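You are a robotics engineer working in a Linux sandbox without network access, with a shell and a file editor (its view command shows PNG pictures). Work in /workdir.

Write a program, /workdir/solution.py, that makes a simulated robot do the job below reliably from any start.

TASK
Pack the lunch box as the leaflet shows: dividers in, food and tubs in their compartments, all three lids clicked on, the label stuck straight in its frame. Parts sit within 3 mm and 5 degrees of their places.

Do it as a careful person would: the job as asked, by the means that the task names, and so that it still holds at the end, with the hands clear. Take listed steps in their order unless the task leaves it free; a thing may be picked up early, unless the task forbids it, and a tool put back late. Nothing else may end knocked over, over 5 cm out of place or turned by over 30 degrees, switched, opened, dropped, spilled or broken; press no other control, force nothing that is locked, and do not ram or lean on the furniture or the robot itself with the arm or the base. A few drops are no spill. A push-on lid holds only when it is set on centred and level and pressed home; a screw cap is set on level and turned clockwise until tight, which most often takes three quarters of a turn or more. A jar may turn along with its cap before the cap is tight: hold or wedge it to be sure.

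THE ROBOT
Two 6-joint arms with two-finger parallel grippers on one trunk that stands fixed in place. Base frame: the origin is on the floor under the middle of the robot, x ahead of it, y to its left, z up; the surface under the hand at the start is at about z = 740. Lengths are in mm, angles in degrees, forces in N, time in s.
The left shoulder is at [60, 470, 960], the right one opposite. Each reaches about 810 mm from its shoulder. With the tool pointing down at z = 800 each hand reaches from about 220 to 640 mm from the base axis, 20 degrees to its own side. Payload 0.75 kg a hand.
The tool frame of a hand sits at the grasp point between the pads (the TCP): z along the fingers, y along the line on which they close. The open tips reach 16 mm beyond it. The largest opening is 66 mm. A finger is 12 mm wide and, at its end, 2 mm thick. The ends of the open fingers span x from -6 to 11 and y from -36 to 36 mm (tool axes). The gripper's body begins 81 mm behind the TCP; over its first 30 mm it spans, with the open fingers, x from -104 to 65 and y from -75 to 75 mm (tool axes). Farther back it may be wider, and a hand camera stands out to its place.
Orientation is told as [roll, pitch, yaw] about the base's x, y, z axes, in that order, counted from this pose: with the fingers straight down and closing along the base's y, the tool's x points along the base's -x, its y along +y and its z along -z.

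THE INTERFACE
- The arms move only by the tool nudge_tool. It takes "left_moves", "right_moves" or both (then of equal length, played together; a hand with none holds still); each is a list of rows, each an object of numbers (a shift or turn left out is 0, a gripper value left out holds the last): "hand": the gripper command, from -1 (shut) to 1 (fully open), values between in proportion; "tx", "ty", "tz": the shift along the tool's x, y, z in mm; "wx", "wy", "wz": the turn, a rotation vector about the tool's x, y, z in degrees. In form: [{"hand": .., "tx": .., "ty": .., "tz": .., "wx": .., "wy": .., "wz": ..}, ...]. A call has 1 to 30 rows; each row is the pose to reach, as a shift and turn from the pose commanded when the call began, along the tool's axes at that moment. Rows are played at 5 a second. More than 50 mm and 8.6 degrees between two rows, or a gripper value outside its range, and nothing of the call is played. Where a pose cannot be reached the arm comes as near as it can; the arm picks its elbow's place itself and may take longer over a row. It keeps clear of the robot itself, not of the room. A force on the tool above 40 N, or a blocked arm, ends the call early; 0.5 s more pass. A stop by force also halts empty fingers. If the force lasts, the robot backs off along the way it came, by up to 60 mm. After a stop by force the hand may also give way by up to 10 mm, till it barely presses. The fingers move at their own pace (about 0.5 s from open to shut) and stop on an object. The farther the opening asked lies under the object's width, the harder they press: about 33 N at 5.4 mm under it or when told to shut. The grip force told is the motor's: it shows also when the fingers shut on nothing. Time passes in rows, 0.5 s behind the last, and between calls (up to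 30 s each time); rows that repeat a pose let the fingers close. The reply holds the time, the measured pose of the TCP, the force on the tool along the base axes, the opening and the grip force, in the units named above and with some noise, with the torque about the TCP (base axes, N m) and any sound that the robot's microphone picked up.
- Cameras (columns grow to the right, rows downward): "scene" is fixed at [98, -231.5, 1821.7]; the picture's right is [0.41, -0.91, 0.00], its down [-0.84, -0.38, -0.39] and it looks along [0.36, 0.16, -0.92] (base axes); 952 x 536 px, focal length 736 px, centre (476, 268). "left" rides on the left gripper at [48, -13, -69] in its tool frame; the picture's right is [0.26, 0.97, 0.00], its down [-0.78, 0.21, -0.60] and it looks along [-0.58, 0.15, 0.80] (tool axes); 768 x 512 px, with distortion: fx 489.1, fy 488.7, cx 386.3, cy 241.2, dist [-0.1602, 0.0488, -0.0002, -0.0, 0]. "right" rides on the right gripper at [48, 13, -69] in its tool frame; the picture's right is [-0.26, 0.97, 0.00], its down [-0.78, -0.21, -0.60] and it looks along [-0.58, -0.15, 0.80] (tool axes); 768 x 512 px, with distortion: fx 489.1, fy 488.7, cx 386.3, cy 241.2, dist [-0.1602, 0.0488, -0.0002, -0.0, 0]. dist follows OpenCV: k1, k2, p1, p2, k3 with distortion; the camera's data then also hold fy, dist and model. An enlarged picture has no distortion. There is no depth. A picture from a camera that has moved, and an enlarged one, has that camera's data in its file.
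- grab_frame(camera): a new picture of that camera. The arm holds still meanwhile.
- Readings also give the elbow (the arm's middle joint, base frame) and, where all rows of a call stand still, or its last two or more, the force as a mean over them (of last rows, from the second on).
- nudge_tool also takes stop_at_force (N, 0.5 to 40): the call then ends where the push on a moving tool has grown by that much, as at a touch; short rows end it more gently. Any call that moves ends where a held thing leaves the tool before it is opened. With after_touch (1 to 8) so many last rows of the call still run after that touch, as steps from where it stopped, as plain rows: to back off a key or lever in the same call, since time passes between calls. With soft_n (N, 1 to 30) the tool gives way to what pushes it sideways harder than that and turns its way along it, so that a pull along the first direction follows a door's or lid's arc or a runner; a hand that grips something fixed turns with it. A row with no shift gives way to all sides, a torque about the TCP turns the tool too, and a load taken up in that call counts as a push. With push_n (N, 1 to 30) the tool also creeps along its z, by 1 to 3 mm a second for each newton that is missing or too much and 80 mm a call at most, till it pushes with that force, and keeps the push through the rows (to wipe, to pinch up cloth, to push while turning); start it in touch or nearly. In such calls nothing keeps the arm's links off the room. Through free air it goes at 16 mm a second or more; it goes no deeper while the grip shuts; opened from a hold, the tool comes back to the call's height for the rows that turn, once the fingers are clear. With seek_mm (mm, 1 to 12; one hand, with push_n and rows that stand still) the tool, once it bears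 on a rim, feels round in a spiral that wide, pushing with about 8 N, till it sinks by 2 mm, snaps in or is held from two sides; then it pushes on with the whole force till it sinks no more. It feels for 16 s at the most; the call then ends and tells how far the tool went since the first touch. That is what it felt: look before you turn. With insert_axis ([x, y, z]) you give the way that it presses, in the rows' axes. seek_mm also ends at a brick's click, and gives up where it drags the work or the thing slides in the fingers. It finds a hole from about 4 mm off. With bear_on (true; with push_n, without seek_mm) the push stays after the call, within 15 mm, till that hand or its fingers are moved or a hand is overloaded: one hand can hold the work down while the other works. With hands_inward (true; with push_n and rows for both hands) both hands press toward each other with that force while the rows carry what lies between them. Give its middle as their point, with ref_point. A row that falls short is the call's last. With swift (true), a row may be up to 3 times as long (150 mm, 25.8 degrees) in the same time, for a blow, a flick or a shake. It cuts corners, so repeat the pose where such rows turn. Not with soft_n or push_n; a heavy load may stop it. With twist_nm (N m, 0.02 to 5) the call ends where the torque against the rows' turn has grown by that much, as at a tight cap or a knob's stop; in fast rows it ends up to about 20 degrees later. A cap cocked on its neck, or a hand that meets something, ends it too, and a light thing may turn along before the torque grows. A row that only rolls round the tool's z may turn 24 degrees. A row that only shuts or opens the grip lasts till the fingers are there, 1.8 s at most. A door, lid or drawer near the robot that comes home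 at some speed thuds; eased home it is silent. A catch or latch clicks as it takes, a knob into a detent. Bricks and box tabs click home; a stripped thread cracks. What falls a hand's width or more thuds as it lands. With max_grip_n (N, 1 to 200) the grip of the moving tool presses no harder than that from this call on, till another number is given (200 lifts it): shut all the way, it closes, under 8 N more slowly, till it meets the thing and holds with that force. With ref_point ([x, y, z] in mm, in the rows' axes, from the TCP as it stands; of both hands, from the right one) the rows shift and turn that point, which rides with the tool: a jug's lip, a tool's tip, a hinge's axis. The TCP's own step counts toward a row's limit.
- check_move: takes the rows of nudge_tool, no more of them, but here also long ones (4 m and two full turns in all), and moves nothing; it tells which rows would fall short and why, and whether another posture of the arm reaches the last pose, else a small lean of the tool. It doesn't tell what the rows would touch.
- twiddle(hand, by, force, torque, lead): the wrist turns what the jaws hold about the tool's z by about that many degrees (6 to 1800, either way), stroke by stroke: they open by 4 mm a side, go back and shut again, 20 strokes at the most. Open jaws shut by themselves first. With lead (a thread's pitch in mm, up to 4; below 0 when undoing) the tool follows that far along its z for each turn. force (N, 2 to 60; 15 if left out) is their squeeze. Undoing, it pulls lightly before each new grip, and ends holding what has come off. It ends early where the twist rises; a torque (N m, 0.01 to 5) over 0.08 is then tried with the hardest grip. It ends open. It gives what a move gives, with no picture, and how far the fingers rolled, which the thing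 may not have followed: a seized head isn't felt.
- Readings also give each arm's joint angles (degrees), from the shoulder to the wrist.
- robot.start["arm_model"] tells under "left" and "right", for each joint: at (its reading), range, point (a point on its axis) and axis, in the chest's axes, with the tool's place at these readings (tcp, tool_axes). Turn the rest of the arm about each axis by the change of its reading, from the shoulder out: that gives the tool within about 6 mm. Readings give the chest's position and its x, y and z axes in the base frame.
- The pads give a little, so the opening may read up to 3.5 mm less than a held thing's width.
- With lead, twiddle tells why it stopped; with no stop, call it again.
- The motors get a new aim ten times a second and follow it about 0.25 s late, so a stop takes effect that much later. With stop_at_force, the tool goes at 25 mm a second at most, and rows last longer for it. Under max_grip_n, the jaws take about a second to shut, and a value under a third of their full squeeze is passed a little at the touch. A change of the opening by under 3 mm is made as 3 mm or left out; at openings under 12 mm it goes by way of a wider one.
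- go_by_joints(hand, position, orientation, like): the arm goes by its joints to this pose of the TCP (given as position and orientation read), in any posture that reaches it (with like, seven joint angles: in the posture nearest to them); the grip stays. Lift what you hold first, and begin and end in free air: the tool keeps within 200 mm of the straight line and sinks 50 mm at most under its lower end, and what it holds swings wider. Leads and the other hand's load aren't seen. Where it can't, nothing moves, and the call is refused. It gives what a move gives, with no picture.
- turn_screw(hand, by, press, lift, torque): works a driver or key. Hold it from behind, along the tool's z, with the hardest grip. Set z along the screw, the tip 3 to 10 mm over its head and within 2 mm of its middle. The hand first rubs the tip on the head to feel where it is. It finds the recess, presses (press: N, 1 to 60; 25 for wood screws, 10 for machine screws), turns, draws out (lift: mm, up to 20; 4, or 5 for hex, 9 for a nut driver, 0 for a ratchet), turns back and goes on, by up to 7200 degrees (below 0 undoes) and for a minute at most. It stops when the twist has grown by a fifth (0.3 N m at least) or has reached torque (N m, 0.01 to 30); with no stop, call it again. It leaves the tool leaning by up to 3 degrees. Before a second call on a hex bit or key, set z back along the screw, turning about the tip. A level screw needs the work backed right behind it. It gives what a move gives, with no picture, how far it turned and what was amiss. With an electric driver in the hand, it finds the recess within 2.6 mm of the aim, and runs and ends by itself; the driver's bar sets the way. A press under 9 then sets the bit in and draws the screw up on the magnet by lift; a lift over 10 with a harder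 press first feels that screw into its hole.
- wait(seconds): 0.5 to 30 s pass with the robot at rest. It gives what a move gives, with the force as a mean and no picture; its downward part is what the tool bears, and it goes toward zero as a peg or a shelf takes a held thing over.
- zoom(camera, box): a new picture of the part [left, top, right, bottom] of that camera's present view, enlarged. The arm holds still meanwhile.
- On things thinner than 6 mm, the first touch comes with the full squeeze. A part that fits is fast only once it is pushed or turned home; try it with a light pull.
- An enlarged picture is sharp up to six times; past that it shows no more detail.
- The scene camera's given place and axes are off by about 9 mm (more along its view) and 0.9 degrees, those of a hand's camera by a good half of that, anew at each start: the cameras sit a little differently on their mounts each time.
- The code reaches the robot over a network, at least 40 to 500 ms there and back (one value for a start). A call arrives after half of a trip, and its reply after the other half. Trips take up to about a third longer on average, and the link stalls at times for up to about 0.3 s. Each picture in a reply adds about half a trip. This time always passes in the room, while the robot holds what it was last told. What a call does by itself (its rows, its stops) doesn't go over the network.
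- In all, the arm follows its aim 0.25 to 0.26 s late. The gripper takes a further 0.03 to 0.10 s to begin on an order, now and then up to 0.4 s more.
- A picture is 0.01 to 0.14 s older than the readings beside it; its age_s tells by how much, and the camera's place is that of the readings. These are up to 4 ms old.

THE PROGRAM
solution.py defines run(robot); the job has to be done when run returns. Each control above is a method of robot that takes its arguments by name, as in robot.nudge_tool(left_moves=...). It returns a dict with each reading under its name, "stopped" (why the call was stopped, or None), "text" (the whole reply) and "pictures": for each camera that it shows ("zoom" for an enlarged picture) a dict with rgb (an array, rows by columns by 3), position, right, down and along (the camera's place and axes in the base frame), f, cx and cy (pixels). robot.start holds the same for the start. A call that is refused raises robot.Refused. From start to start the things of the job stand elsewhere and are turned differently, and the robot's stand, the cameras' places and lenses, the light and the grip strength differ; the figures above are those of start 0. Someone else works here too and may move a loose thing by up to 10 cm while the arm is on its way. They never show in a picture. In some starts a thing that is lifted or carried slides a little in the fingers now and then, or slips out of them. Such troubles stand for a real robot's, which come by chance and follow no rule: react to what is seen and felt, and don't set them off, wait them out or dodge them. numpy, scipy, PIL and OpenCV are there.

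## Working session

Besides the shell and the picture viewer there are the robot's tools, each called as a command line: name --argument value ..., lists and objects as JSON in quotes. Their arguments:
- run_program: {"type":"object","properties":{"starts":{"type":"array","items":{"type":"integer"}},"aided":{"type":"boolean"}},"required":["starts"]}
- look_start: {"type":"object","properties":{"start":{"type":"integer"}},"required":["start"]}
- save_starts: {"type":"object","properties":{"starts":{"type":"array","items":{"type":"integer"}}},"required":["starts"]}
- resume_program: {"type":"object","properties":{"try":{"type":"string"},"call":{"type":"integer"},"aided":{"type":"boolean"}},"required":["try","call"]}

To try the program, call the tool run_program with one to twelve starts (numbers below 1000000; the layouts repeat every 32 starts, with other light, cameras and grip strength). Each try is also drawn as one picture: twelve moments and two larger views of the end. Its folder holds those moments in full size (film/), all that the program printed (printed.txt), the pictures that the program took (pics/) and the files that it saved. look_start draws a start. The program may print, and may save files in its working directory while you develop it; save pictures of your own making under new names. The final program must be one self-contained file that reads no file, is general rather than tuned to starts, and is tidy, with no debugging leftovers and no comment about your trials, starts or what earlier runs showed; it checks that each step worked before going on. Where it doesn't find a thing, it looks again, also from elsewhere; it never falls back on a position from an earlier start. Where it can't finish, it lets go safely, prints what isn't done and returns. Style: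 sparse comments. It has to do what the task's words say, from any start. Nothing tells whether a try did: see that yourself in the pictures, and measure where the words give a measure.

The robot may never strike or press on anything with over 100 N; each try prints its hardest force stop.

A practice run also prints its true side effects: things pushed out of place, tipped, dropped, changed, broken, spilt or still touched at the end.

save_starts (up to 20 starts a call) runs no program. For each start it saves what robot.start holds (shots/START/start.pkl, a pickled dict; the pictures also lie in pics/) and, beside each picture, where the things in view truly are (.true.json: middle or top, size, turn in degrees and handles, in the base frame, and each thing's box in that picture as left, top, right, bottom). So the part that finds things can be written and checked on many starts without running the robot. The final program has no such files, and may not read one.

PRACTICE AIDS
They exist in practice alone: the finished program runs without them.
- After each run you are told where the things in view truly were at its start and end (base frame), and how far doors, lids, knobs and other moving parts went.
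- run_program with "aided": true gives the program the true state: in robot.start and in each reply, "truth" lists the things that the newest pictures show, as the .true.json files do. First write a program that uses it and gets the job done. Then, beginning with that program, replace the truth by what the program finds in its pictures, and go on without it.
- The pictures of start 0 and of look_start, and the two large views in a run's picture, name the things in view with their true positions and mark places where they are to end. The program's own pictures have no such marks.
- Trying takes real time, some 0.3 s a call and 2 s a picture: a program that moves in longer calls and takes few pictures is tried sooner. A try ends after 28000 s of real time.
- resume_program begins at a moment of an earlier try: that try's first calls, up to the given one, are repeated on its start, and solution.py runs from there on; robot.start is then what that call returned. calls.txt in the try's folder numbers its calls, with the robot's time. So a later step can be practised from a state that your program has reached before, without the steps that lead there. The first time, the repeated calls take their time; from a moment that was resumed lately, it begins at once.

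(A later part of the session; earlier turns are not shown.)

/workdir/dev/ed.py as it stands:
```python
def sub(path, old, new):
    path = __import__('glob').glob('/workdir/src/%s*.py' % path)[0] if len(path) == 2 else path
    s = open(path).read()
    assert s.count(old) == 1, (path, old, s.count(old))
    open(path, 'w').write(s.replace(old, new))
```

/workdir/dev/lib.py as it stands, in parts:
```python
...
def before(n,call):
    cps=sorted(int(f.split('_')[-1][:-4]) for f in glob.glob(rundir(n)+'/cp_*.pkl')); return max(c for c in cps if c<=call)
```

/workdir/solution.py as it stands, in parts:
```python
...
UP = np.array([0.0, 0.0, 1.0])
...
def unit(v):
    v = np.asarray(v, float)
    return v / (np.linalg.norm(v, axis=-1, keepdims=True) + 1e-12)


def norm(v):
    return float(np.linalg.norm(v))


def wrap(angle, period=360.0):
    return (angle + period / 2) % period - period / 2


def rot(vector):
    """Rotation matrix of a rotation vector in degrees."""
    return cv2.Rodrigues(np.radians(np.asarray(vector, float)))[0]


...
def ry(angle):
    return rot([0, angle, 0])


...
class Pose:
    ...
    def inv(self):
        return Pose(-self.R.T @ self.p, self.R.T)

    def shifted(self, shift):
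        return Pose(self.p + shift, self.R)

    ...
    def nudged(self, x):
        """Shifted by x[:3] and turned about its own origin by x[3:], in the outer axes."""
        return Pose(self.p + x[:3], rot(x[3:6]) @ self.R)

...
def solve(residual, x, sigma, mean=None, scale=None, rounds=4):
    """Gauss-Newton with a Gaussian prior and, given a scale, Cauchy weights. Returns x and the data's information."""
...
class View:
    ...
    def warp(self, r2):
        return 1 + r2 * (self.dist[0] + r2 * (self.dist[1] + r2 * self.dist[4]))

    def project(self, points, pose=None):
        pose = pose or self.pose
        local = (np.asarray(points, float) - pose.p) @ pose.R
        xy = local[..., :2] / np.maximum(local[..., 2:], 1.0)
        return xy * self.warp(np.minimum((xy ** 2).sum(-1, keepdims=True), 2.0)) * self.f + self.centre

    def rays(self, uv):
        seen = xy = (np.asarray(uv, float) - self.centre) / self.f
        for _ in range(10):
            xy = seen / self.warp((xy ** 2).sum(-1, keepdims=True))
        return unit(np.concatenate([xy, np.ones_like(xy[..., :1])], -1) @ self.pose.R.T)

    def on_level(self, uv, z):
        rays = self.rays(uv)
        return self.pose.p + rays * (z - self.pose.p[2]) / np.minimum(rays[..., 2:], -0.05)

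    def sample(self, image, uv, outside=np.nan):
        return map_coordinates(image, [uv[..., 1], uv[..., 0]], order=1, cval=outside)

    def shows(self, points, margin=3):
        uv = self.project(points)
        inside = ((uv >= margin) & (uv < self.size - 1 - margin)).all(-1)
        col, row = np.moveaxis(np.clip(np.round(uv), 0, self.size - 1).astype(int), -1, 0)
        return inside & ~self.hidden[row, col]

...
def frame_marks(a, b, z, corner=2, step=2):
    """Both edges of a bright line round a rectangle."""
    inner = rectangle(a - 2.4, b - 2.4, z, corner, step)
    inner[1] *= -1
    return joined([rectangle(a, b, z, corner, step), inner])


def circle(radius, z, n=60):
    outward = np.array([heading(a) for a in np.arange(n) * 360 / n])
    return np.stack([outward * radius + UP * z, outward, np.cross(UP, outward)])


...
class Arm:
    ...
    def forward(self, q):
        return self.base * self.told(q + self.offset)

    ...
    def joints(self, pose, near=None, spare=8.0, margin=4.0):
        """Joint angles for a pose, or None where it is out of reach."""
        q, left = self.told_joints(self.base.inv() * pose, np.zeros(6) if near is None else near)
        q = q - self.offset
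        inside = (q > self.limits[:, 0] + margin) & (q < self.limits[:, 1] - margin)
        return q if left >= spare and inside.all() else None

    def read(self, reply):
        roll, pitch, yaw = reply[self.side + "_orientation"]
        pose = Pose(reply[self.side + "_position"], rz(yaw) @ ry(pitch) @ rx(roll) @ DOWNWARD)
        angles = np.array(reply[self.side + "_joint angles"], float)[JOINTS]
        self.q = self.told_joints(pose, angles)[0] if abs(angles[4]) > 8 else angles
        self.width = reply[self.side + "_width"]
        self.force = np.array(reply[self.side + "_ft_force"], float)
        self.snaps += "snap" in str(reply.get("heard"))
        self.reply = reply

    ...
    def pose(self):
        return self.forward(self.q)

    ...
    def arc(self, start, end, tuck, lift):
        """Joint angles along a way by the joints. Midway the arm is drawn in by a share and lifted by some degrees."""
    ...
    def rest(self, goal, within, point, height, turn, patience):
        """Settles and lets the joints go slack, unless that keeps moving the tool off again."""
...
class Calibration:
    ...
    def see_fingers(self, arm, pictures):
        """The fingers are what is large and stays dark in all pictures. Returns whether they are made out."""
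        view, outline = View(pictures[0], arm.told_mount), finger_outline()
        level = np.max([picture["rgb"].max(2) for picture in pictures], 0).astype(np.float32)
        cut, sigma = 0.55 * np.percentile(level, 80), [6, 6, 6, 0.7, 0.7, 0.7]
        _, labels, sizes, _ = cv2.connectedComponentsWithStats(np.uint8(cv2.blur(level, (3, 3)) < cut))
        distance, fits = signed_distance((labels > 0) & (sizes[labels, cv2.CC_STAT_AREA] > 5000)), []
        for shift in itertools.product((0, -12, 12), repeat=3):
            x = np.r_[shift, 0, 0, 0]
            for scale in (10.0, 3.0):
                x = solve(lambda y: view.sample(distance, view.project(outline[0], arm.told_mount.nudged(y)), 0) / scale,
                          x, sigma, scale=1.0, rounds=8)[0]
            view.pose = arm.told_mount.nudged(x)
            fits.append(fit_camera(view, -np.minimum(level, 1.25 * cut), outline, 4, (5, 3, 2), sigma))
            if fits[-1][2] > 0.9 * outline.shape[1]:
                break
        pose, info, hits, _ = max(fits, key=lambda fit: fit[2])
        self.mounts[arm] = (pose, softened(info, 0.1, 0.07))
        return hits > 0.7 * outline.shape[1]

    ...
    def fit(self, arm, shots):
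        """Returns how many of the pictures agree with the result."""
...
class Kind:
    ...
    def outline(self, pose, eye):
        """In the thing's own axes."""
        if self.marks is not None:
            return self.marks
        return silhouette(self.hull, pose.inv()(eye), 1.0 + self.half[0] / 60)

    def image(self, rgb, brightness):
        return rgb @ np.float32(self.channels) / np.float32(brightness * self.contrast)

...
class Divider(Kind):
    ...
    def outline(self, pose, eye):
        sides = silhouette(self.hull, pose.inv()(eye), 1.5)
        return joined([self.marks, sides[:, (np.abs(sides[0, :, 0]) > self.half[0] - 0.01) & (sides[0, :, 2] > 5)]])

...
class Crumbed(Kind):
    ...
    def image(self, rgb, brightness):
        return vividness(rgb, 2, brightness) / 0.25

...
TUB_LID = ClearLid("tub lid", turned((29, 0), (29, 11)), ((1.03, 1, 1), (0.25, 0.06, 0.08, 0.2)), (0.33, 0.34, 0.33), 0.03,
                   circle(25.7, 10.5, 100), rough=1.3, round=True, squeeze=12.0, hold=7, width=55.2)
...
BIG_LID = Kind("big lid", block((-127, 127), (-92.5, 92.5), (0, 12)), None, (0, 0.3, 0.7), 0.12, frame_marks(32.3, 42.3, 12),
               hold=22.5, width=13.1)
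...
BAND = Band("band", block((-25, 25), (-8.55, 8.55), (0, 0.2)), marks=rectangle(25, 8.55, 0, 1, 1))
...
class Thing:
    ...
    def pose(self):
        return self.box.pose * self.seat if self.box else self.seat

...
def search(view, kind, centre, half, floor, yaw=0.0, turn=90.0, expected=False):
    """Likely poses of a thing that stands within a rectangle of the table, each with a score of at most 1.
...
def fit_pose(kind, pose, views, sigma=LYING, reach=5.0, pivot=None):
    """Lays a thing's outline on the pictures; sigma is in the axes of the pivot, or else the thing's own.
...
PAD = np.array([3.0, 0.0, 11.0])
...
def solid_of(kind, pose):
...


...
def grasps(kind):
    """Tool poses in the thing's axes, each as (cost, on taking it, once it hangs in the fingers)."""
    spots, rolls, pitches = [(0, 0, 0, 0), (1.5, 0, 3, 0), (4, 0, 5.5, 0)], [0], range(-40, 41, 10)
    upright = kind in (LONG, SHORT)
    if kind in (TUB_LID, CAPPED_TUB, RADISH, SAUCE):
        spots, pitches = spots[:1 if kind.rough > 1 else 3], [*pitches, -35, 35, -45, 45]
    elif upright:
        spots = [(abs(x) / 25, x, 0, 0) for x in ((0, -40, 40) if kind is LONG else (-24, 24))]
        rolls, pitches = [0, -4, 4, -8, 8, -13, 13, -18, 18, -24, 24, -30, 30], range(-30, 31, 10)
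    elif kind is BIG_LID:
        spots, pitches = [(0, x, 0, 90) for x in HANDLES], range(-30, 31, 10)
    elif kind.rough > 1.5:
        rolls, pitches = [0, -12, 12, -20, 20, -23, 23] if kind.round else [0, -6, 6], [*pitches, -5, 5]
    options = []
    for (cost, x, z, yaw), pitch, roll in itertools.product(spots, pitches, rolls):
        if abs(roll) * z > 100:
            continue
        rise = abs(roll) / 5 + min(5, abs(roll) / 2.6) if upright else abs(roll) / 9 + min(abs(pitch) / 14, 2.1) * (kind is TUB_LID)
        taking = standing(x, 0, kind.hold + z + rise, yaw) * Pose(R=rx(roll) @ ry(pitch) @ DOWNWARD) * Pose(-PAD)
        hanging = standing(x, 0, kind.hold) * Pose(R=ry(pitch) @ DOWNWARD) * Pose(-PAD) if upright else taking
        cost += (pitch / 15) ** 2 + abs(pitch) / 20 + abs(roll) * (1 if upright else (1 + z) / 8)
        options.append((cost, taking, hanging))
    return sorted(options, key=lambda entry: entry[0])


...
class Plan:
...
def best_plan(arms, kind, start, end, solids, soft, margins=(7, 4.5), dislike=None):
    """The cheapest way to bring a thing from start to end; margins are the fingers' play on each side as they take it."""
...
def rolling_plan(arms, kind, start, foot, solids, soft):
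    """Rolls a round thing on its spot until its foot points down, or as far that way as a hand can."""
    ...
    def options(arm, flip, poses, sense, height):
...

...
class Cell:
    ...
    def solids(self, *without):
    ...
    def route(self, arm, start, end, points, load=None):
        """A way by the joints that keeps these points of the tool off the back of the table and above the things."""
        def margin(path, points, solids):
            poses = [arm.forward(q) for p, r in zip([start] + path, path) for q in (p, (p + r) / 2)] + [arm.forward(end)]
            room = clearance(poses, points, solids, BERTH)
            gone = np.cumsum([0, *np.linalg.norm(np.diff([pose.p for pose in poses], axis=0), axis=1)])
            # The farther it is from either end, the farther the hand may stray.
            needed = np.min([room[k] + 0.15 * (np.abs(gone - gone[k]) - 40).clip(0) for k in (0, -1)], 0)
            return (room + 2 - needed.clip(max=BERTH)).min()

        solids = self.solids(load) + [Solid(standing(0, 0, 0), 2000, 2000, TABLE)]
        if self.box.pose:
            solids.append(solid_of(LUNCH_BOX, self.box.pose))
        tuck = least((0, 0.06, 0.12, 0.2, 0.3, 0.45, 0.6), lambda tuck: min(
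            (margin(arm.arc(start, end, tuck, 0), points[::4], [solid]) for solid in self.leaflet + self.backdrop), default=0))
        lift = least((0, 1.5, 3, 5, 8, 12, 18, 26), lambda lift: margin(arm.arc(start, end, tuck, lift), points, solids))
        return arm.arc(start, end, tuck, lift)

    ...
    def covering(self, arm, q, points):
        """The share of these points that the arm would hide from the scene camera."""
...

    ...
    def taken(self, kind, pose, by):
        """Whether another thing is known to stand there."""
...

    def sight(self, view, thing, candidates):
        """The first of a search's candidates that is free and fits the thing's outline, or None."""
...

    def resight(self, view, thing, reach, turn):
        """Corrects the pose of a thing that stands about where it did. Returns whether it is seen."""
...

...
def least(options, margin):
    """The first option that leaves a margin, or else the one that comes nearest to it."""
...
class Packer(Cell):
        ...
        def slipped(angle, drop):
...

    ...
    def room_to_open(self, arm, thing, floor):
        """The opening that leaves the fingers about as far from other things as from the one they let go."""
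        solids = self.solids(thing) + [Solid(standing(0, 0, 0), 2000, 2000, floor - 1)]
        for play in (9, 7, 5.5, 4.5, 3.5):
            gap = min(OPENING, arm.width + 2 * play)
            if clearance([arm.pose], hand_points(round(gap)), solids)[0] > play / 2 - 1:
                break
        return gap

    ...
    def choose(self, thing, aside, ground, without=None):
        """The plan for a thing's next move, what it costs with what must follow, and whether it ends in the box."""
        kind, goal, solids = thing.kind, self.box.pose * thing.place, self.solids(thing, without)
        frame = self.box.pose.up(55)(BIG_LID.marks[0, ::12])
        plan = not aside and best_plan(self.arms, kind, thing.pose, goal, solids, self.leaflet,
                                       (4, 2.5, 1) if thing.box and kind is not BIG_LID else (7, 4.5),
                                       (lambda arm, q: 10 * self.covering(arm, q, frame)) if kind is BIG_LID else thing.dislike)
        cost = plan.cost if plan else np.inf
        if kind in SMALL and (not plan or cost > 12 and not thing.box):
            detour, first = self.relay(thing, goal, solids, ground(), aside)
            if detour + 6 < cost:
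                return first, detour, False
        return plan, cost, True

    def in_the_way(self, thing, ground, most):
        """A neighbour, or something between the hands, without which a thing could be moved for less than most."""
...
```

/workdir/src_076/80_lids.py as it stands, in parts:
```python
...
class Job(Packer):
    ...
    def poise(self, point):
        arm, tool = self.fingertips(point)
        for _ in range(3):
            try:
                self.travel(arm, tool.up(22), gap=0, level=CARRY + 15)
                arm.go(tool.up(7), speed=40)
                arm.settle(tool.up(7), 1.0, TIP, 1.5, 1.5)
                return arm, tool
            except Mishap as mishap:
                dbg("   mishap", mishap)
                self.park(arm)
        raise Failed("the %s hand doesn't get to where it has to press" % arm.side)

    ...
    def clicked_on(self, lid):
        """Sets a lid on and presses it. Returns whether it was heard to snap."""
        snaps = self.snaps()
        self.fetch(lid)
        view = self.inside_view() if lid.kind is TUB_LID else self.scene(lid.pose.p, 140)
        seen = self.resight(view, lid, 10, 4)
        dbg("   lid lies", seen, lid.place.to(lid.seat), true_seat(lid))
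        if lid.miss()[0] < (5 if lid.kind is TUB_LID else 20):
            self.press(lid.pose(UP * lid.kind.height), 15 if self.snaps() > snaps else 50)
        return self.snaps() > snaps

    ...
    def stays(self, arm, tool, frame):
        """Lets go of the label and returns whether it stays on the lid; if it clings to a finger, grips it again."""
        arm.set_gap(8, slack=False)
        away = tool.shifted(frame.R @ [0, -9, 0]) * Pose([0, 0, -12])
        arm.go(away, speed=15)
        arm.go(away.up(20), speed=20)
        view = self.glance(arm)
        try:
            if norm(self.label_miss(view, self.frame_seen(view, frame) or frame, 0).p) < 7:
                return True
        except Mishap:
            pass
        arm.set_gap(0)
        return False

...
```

```bash
cd /workdir && for f in src/*.py; do awk -v f=${f:4:2} 'length>120 && $0 !~ /^ *(dbg|checkpoint)\(/ {print f":"NR":"$0}' $f; done
```

```text
10:208:        """A copy that shows what is brighter than its ground and, near a point, narrower than this, and a share of the rest."""
20:151:        """Follows joint angles, leading each joint by its play. In free air the lead is checked against the readings."""
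20:235:        """The command under which a point of the tool, held up in the posture q, pushes straight down with this force."""
30:67:    """Both edges of the rim's bright line, less the inner one on sides that are seen from outside; in the box's axes."""
30:128:        return x[:6], Pose(arm.shoulder + x[6:9], rot([*x[9:11], 0])) * Pose(-arm.shoulder), arm.told_mount.nudged(x[11:])
30:158:                x = solve(lambda y: view.sample(distance, view.project(outline[0], arm.told_mount.nudged(y)), 0) / scale,
40:33:    flat = rays @ np.array([side, np.cross(sight, side)]).T * (norm(middle - eye) / np.maximum(rays @ sight, 0.1))[:, None]
40:98:        super().__init__(name, block((-a, a), (-1.5, 1.5), (0, 40)), ((0.75, 0.36, 0.23), (0.6, 0.35, 0.6, 9)), (1, -1, 0),
40:127:        body = np.float32(cv2.erode(np.uint8(self.image(view.rgb, view.brightness) > 1.6) * ~view.hidden, np.ones((5, 5))))
40:130:            return cv2.GaussianBlur(image * body, (0, 0), mm * scale) / (cv2.GaussianBlur(body, (0, 0), mm * scale) + 1e-3)
40:134:        ways = unit(np.array([heading(137.5 * k) * np.sqrt(1 - z * z) + UP * z for k, z in enumerate(np.linspace(-1, 1, 1500))]))
40:173:        return pose.shifted(shift * [1, 1, 0]) if scores.max() > 0.48 * max(0.4, view.shows(points + shift).mean()) else None
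40:208:CROQUETTE = Crumbed("croquette", lump(34, 26.2, 28.5, 2.5, 2.8) + [0.6, -1.1, 0], ((1.25, 0.56, 0.2), (0.4, 0.25, 0.6, 2)),
40:220:TUB_LID = ClearLid("tub lid", turned((29, 0), (29, 11)), ((1.03, 1, 1), (0.25, 0.06, 0.08, 0.2)), (0.33, 0.34, 0.33), 0.03,
40:224:BIG_LID = Kind("big lid", block((-127, 127), (-92.5, 92.5), (0, 12)), None, (0, 0.3, 0.7), 0.12, frame_marks(32.3, 42.3, 12),
40:354:        x, _, hits, in_sight = fit_edges(parts, sigma, [max(2.0, round(mm * scale))], x, max(0.6, 0.6 * (kind.rough - 1) * scale))
50:6:HAND_BODY = [((-32, 28), (-75, 75), (-105, -81)), ((-45, 40), (-45, 45), (-215, -105)), ((38, 62), (-25, 25), (-84, -60)),
50:12:                            side * (gap / 2 + np.array([0.094 * t, 1.5 + 0.44 * min(t, 58)])), [16 - t]) for t in depths])
50:95:        rise = abs(roll) / 5 + min(5, abs(roll) / 2.6) if upright else abs(roll) / 9 + min(abs(pitch) / 14, 2.1) * (kind is TUB_LID)
50:143:    """The cheapest way to bring a thing from start to end; margins are the fingers' play on each side as they take it."""
60:39:        return solids + [solid_of(thing.kind, thing.pose) for thing in self.things if thing.pose and thing not in without]
60:44:            poses = [arm.forward(q) for p, r in zip([start] + path, path) for q in (p, (p + r) / 2)] + [arm.forward(end)]
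60:55:            (margin(arm.arc(start, end, tuck, 0), points[::4], [solid]) for solid in self.leaflet + self.backdrop), default=0))
60:56:        lift = least((0, 1.5, 3, 5, 8, 12, 18, 26), lambda lift: margin(arm.arc(start, end, tuck, lift), points, solids))
60:110:        posture = min(RESTS, key=lambda q: self.covering(arm, q, points) + np.abs(q - arm.q)[:2] @ [1e-4, 3e-4] + 0.02 * (q[1] > 0))
60:125:            dark = cv2.morphologyEx(np.uint8(view.rgb.max(2) < 0.62 * view.brightness), cv2.MORPH_CLOSE, np.ones((11, 11)))
60:156:        """A glance, after which the arm's offsets suit its present posture by what it sees of the rim and the dividers."""
60:170:        parts = [(view, image, 0.25, lambda y, outline=outline: placed(start * (arm.forward(arm.q + y) * arm.mount).inv(), outline))
60:238:        pose = self.sight(view, thing, search(view, thing.look, thing.pose.p, reach, thing.pose.p[2], thing.pose.yaw, turn, True))
60:249:        pose, fitting, visible = max(fits, key=lambda fit: fit[1] * (fit[2] > 0.2) - norm(fit[0].p - before.p) / (20 * reach))
60:309:        for lean, arm in itertools.product((0, 8, 16, 28, 42), sorted(self.arms, key=lambda arm: norm(arm.shoulder - target))):
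60:324:        """Views of where a thing was last seen and of where its kind is laid out, each with its rectangle of the table."""
70:128:        fits = [fit_pose(kind, arm.pose * slipped(angle, drop), [view], [1.5, 0.2, 8, 0.15, 8, 0.15], 3.0, arm.pose * Pose(PAD))
70:147:        """Brings a gripped thing above its seat in the box or, with no seat, its spot on the table. Returns goal and held."""
70:224:            return self.box.pose * seat * Pose([end * shift, 0, (first + second) / 2 - home], ry(end * slope)) * held.inv()
70:348:                                       (lambda arm, q: 10 * self.covering(arm, q, frame)) if kind is BIG_LID else thing.dislike)
70:359:            return min(norm(other.pose.p - thing.pose.p), 50 + norm(other.pose.p[:2] - [440, 0]) + 100 * bool(other.box))
70:364:        return next((other for cost, _, other in sorted(options) if cost < most and self.choose(other, True, ground)[0]), None)
70:370:            plan = not thing.box and rolling_plan(self.arms, kind, thing.pose, thing.foot, self.solids(thing), self.leaflet)
70:376:        neighbour = (cost > 30 and not aside or not plan and thing.foot is not None) and self.in_the_way(thing, ground, cost - 14)
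80:157:            return max(0, 18 - room) ** 2 / 12 + max(0, 22 - bend) ** 2 / 15 + max(0, 235 - span) / 5 + (joints[0][5] / 150) ** 4
80:166:            options.append((min(takes)[0] + min(lays)[0] + (turn / 12) ** 2, len(options), arm, grip, min(takes)[1], min(lays)[1]))
80:207:            band, fitting, visible = fit_pose(BAND, line * tilted, [view], [4, 4, 0.4, 5 if slope else 1, 1, 5], 4.0, line)
80:215:        """Steers the label while only its far edge touches. Returns the frame, the frame to aim at and the true grip."""
```

```bash
cd /workdir && cp solution.py /tmp/before.py && cat > /tmp/wrap.py <<'EOF'
import glob
exec(open('/workdir/dev/ed.py').read())
# docstrings
D=[('10',"A copy that shows what is brighter than its ground and, near a point, narrower than this, and a share of the rest.","A copy that shows bright lines, which near a point are narrower than this, and a share of the rest."),
('20',"Follows joint angles, leading each joint by its play. In free air the lead is checked against the readings.","Follows joint angles, leading each joint by its play. In free air the readings correct that lead."),
('20',"The command under which a point of the tool, held up in the posture q, pushes straight down with this force.","The command under which a point of the tool, held up in the posture q, pushes down with this force."),
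('30',"Both edges of the rim's bright line, less the inner one on sides that are seen from outside; in the box's axes.","Both edges of the rim's bright line, less the inner one on sides seen from outside; in the box's axes."),
('50',"The cheapest way to bring a thing from start to end; margins are the fingers' play on each side as they take it.","The cheapest way to bring a thing from start to end; margins are each finger's play as it is taken."),
('60',"A glance, after which the arm's offsets suit its present posture by what it sees of the rim and the dividers.","A glance, after which the arm's offsets suit its posture by what it sees of the rim and the dividers."),
('60',"Views of where a thing was last seen and of where its kind is laid out, each with its rectangle of the table.","Views of where a thing was last seen and where its kind is laid out, each with its part of the table."),
('70',"Brings a gripped thing above its seat in the box or, with no seat, its spot on the table. Returns goal and held.","Brings a gripped thing above its seat in the box, or else its spot on the table. Returns goal and held."),
('80',"Steers the label while only its far edge touches. Returns the frame, the frame to aim at and the true grip.","Steers the label while only its far edge touches. Returns the frame, the one to aim at and the true grip.")]
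for f,a,b in D: sub(f,a,b)
def brk(f,before,after,indent,sep=' '): sub(f,before+sep+after,before+'\n'+' '*indent+after)
sub('30',"        return x[:6], Pose(arm.shoulder + x[6:9], rot([*x[9:11], 0])) * Pose(-arm.shoulder), arm.told_mount.nudged(x[11:])",
 "        base = Pose(arm.shoulder + x[6:9], rot([*x[9:11], 0])) * Pose(-arm.shoulder)\n        return x[:6], base, arm.told_mount.nudged(x[11:])")
sub('30',"""                x = solve(lambda y: view.sample(distance, view.project(outline[0], arm.told_mount.nudged(y)), 0) / scale,
                          x, sigma, scale=1.0, rounds=8)[0]""","""                x = solve(lambda y: gaps(y) / scale, x, sigma, scale=1.0, rounds=8)[0]""")
sub('30',"""Returns whether they are made out.\"\"\"
""","""Returns whether they are made out.\"\"\"
        def gaps(y):
            return view.sample(distance, view.project(outline[0], arm.told_mount.nudged(y)), 0)

""")
sub('40',"    flat = rays @ np.array([side, np.cross(sight, side)]).T * (norm(middle - eye) / np.maximum(rays @ sight, 0.1))[:, None]",
 "    depth = norm(middle - eye) / np.maximum(rays @ sight, 0.1)\n    flat = rays @ np.array([side, np.cross(sight, side)]).T * depth[:, None]")
sub('40',"""((0.75, 0.36, 0.23), (0.6, 0.35, 0.6, 9)), (1, -1, 0),
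                         0.1,""","""((0.75, 0.36, 0.23), (0.6, 0.35, 0.6, 9)),
                         (1, -1, 0), 0.1,""")
sub('40',"        body = np.float32(cv2.erode(np.uint8(self.image(view.rgb, view.brightness) > 1.6) * ~view.hidden, np.ones((5, 5))))",
 "        vivid = np.uint8(self.image(view.rgb, view.brightness) > 1.6)\n        body = np.float32(cv2.erode(vivid * ~view.hidden, np.ones((5, 5))))")
sub('40',"            return cv2.GaussianBlur(image * body, (0, 0), mm * scale) / (cv2.GaussianBlur(body, (0, 0), mm * scale) + 1e-3)",
 "            total, weight = (cv2.GaussianBlur(part, (0, 0), mm * scale) for part in (image * body, body))\n            return total / (weight + 1e-3)")
brk('40',"np.sqrt(1 - z * z) + UP * z","for k, z in",30)
sub('40',"        return pose.shifted(shift * [1, 1, 0]) if scores.max() > 0.48 * max(0.4, view.shows(points + shift).mean()) else None",
 "        needed = 0.48 * max(0.4, view.shows(points + shift).mean())\n        return pose.shifted(shift * [1, 1, 0]) if scores.max() > needed else None")
sub('40',""" ((1.25, 0.56, 0.2), (0.4, 0.25, 0.6, 2)),
                    rough=3""","""
                    ((1.25, 0.56, 0.2), (0.4, 0.25, 0.6, 2)), rough=3""")
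sub('40',""" (0.33, 0.34, 0.33), 0.03,
                   circle(25.7, 10.5, 100), rough=1.3,""","""
                   (0.33, 0.34, 0.33), 0.03, circle(25.7, 10.5, 100),
                   rough=1.3,""")
sub('40',""" frame_marks(32.3, 42.3, 12),
               hold""","""
               frame_marks(32.3, 42.3, 12), hold""")
brk('40',"[max(2.0, round(mm * scale))], x,","max(0.6, 0.6",41)
sub('50',""" ((38, 62), (-25, 25), (-84, -60)),
             ((-104""","""
             ((38, 62), (-25, 25), (-84, -60)), ((-104""")
brk('50',"min(t, 58)])), [16 - t])","for t in depths",22)
sub('50',"        rise = abs(roll) / 5 + min(5, abs(roll) / 2.6) if upright else abs(roll) / 9 + min(abs(pitch) / 14, 2.1) * (kind is TUB_LID)",
 "        if upright:\n            rise = abs(roll) / 5 + min(5, abs(roll) / 2.6)\n        else:\n            rise = abs(roll) / 9 + min(abs(pitch) / 14, 2.1) * (kind is TUB_LID)")
brk('60',"[solid_of(thing.kind, thing.pose)","for thing in self.things if thing.pose and thing not in without",25)
sub('60',"""for q in (p, (p + r) / 2)] + [arm.forward(end)]""","""for q in (p, (p + r) / 2)]
            poses.append(arm.forward(end))""")
sub('60',"""        tuck = least((0, 0.06, 0.12, 0.2, 0.3, 0.45, 0.6), lambda tuck: min(
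            (margin(arm.arc(start, end, tuck, 0), points[::4], [solid]) for solid in self.leaflet + self.backdrop), default=0))
        lift = least((0, 1.5, 3, 5, 8, 12, 18, 26), lambda lift: margin(arm.arc(start, end, tuck, lift), points, solids))
""","""        back = self.leaflet + self.backdrop
        tuck = least((0, 0.06, 0.12, 0.2, 0.3, 0.45, 0.6), lambda tuck: min(
            (margin(arm.arc(start, end, tuck, 0), points[::4], [solid]) for solid in back), default=0))
        lift = least((0, 1.5, 3, 5, 8, 12, 18, 26),
                     lambda lift: margin(arm.arc(start, end, tuck, lift), points, solids))
""")
brk('60',"self.covering(arm, q, points)","+ np.abs(q - arm.q)[:2]",22)
sub('60',"            dark = cv2.morphologyEx(np.uint8(view.rgb.max(2) < 0.62 * view.brightness), cv2.MORPH_CLOSE, np.ones((11, 11)))",
 "            dark = np.uint8(view.rgb.max(2) < 0.62 * view.brightness)\n            dark = cv2.morphologyEx(dark, cv2.MORPH_CLOSE, np.ones((11, 11)))")
brk('60',"parts = [(view, image, 0.25,","lambda y, outline",18)
sub('60',"        pose = self.sight(view, thing, search(view, thing.look, thing.pose.p, reach, thing.pose.p[2], thing.pose.yaw, turn, True))",
 "        candidates = search(view, thing.look, thing.pose.p, reach, thing.pose.p[2], thing.pose.yaw, turn, True)\n        pose = self.sight(view, thing, candidates)")
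brk('60',"fit[1] * (fit[2] > 0.2)","- norm(fit[0].p - before.p)",37)
sub('60',"        for lean, arm in itertools.product((0, 8, 16, 28, 42), sorted(self.arms, key=lambda arm: norm(arm.shoulder - target))):",
 "        arms = sorted(self.arms, key=lambda arm: norm(arm.shoulder - target))\n        for lean, arm in itertools.product((0, 8, 16, 28, 42), arms):")
sub('70',"        fits = [fit_pose(kind, arm.pose * slipped(angle, drop), [view], [1.5, 0.2, 8, 0.15, 8, 0.15], 3.0, arm.pose * Pose(PAD))",
 "        sigma = [1.5, 0.2, 8, 0.15, 8, 0.15]\n        fits = [fit_pose(kind, arm.pose * slipped(angle, drop), [view], sigma, 3.0, arm.pose * Pose(PAD))")
sub('70',"            return self.box.pose * seat * Pose([end * shift, 0, (first + second) / 2 - home], ry(end * slope)) * held.inv()",
 "            dipped = Pose([end * shift, 0, (first + second) / 2 - home], ry(end * slope))\n            return self.box.pose * seat * dipped * held.inv()")
sub('70',"""        plan = not aside and best_plan(self.arms, kind, thing.pose, goal, solids, self.leaflet,
                                       (4, 2.5, 1) if thing.box and kind is not BIG_LID else (7, 4.5),
                                       (lambda arm, q: 10 * self.covering(arm, q, frame)) if kind is BIG_LID else thing.dislike)
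""","""        margins = (4, 2.5, 1) if thing.box and kind is not BIG_LID else (7, 4.5)
        dislike = (lambda arm, q: 10 * self.covering(arm, q, frame)) if kind is BIG_LID else thing.dislike
        plan = not aside and best_plan(self.arms, kind, thing.pose, goal, solids, self.leaflet, margins, dislike)
""")
brk('70',"min(norm(other.pose.p - thing.pose.p),","50 + norm",23)
brk('70',"for cost, _, other in sorted(options)","if cost < most",21)
sub('70',"            plan = not thing.box and rolling_plan(self.arms, kind, thing.pose, thing.foot, self.solids(thing), self.leaflet)",
 "            solids = self.solids(thing)\n            plan = not thing.box and rolling_plan(self.arms, kind, thing.pose, thing.foot, solids, self.leaflet)")
sub('70',"        neighbour = (cost > 30 and not aside or not plan and thing.foot is not None) and self.in_the_way(thing, ground, cost - 14)",
 "        hindered = cost > 30 and not aside or not plan and thing.foot is not None\n        neighbour = hindered and self.in_the_way(thing, ground, cost - 14)")
sub('80',"            return max(0, 18 - room) ** 2 / 12 + max(0, 22 - bend) ** 2 / 15 + max(0, 235 - span) / 5 + (joints[0][5] / 150) ** 4",
 "            return (max(0, 18 - room) ** 2 / 12 + max(0, 22 - bend) ** 2 / 15 + max(0, 235 - span) / 5\n                    + (joints[0][5] / 150) ** 4)")
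sub('80',"            options.append((min(takes)[0] + min(lays)[0] + (turn / 12) ** 2, len(options), arm, grip, min(takes)[1], min(lays)[1]))",
 "            (take, slope), (lay, steep) = min(takes), min(lays)\n            options.append((take + lay + (turn / 12) ** 2, len(options), arm, grip, slope, steep))")
sub('80',"            band, fitting, visible = fit_pose(BAND, line * tilted, [view], [4, 4, 0.4, 5 if slope else 1, 1, 5], 4.0, line)",
 "            sigma = [4, 4, 0.4, 5 if slope else 1, 1, 5]\n            band, fitting, visible = fit_pose(BAND, line * tilted, [view], sigma, 4.0, line)")
# unused
sub('10',"""    def on_level(self, uv, z):
        rays = self.rays(uv)
        return self.pose.p + rays * (z - self.pose.p[2]) / np.minimum(rays[..., 2:], -0.05)

""","")
sub('10',"""    def rays(self, uv):
        seen = xy = (np.asarray(uv, float) - self.centre) / self.f
        for _ in range(10):
            xy = seen / self.warp((xy ** 2).sum(-1, keepdims=True))
        return unit(np.concatenate([xy, np.ones_like(xy[..., :1])], -1) @ self.pose.R.T)

""","")
sub('20',"""        self.force = np.array(reply[self.side + "_ft_force"], float)
""","")
sub('80',"""        seen = self.resight(view, lid, 10, 4)
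        dbg("   lid lies", seen, """,'''        self.resight(view, lid, 10, 4)
        dbg("   lid lies", ''')
sub('60',"""            except Mishap as mishap:
                dbg("   mishap", mishap)
                continue""","""            except Mishap:
                dbg("   mishap", _sys.exc_info()[1])
                continue""")
s=open('/workdir/src/80_lids.py').read().replace("""except Mishap as mishap:
                dbg("   mishap", mishap)""","""except Mishap:
                dbg("   mishap", _sys.exc_info()[1])""")
open('/workdir/src/80_lids.py','w').write(s)
open('/workdir/dev/wrap.py','a').write('Arm.force = property(lambda s: np.array(s.reply[s.side + "_ft_force"], float))\n')
EOF
python3 /tmp/wrap.py && grep -n "\.rays(" src/*.py; dev/build.sh final && python3 dev/lint.py 120 && diff /tmp/before.py solution.py | grep -c '^>'
```

```text
undefined set()
2617 lines; long: [] over120: 0
89
```

```bash
cd /workdir && ls runs/076_start170 | grep -v cp_ ; ls runs/076_start170/film | head -20; ls runs | tail -5; df -h . | tail -1; cp -r src src_077; cp solution.py final_077.py
```

```text
calls.txt
dev.txt
film
film.png
log.pkl
pics
printed.txt
solution.py
views.pkl
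00_0s.png
01_37s.png
02_92s.png
03_180s.png
04_255s.png
05_353s.png
06_438s.png
07_653s.png
08_895s.png
09_1106s.png
10_1293s.png
11_1466s.png
076_start175
076_start176
076_start177
076_start203
076_start296
/dev/vda        252G   20G   62G  25% /
```

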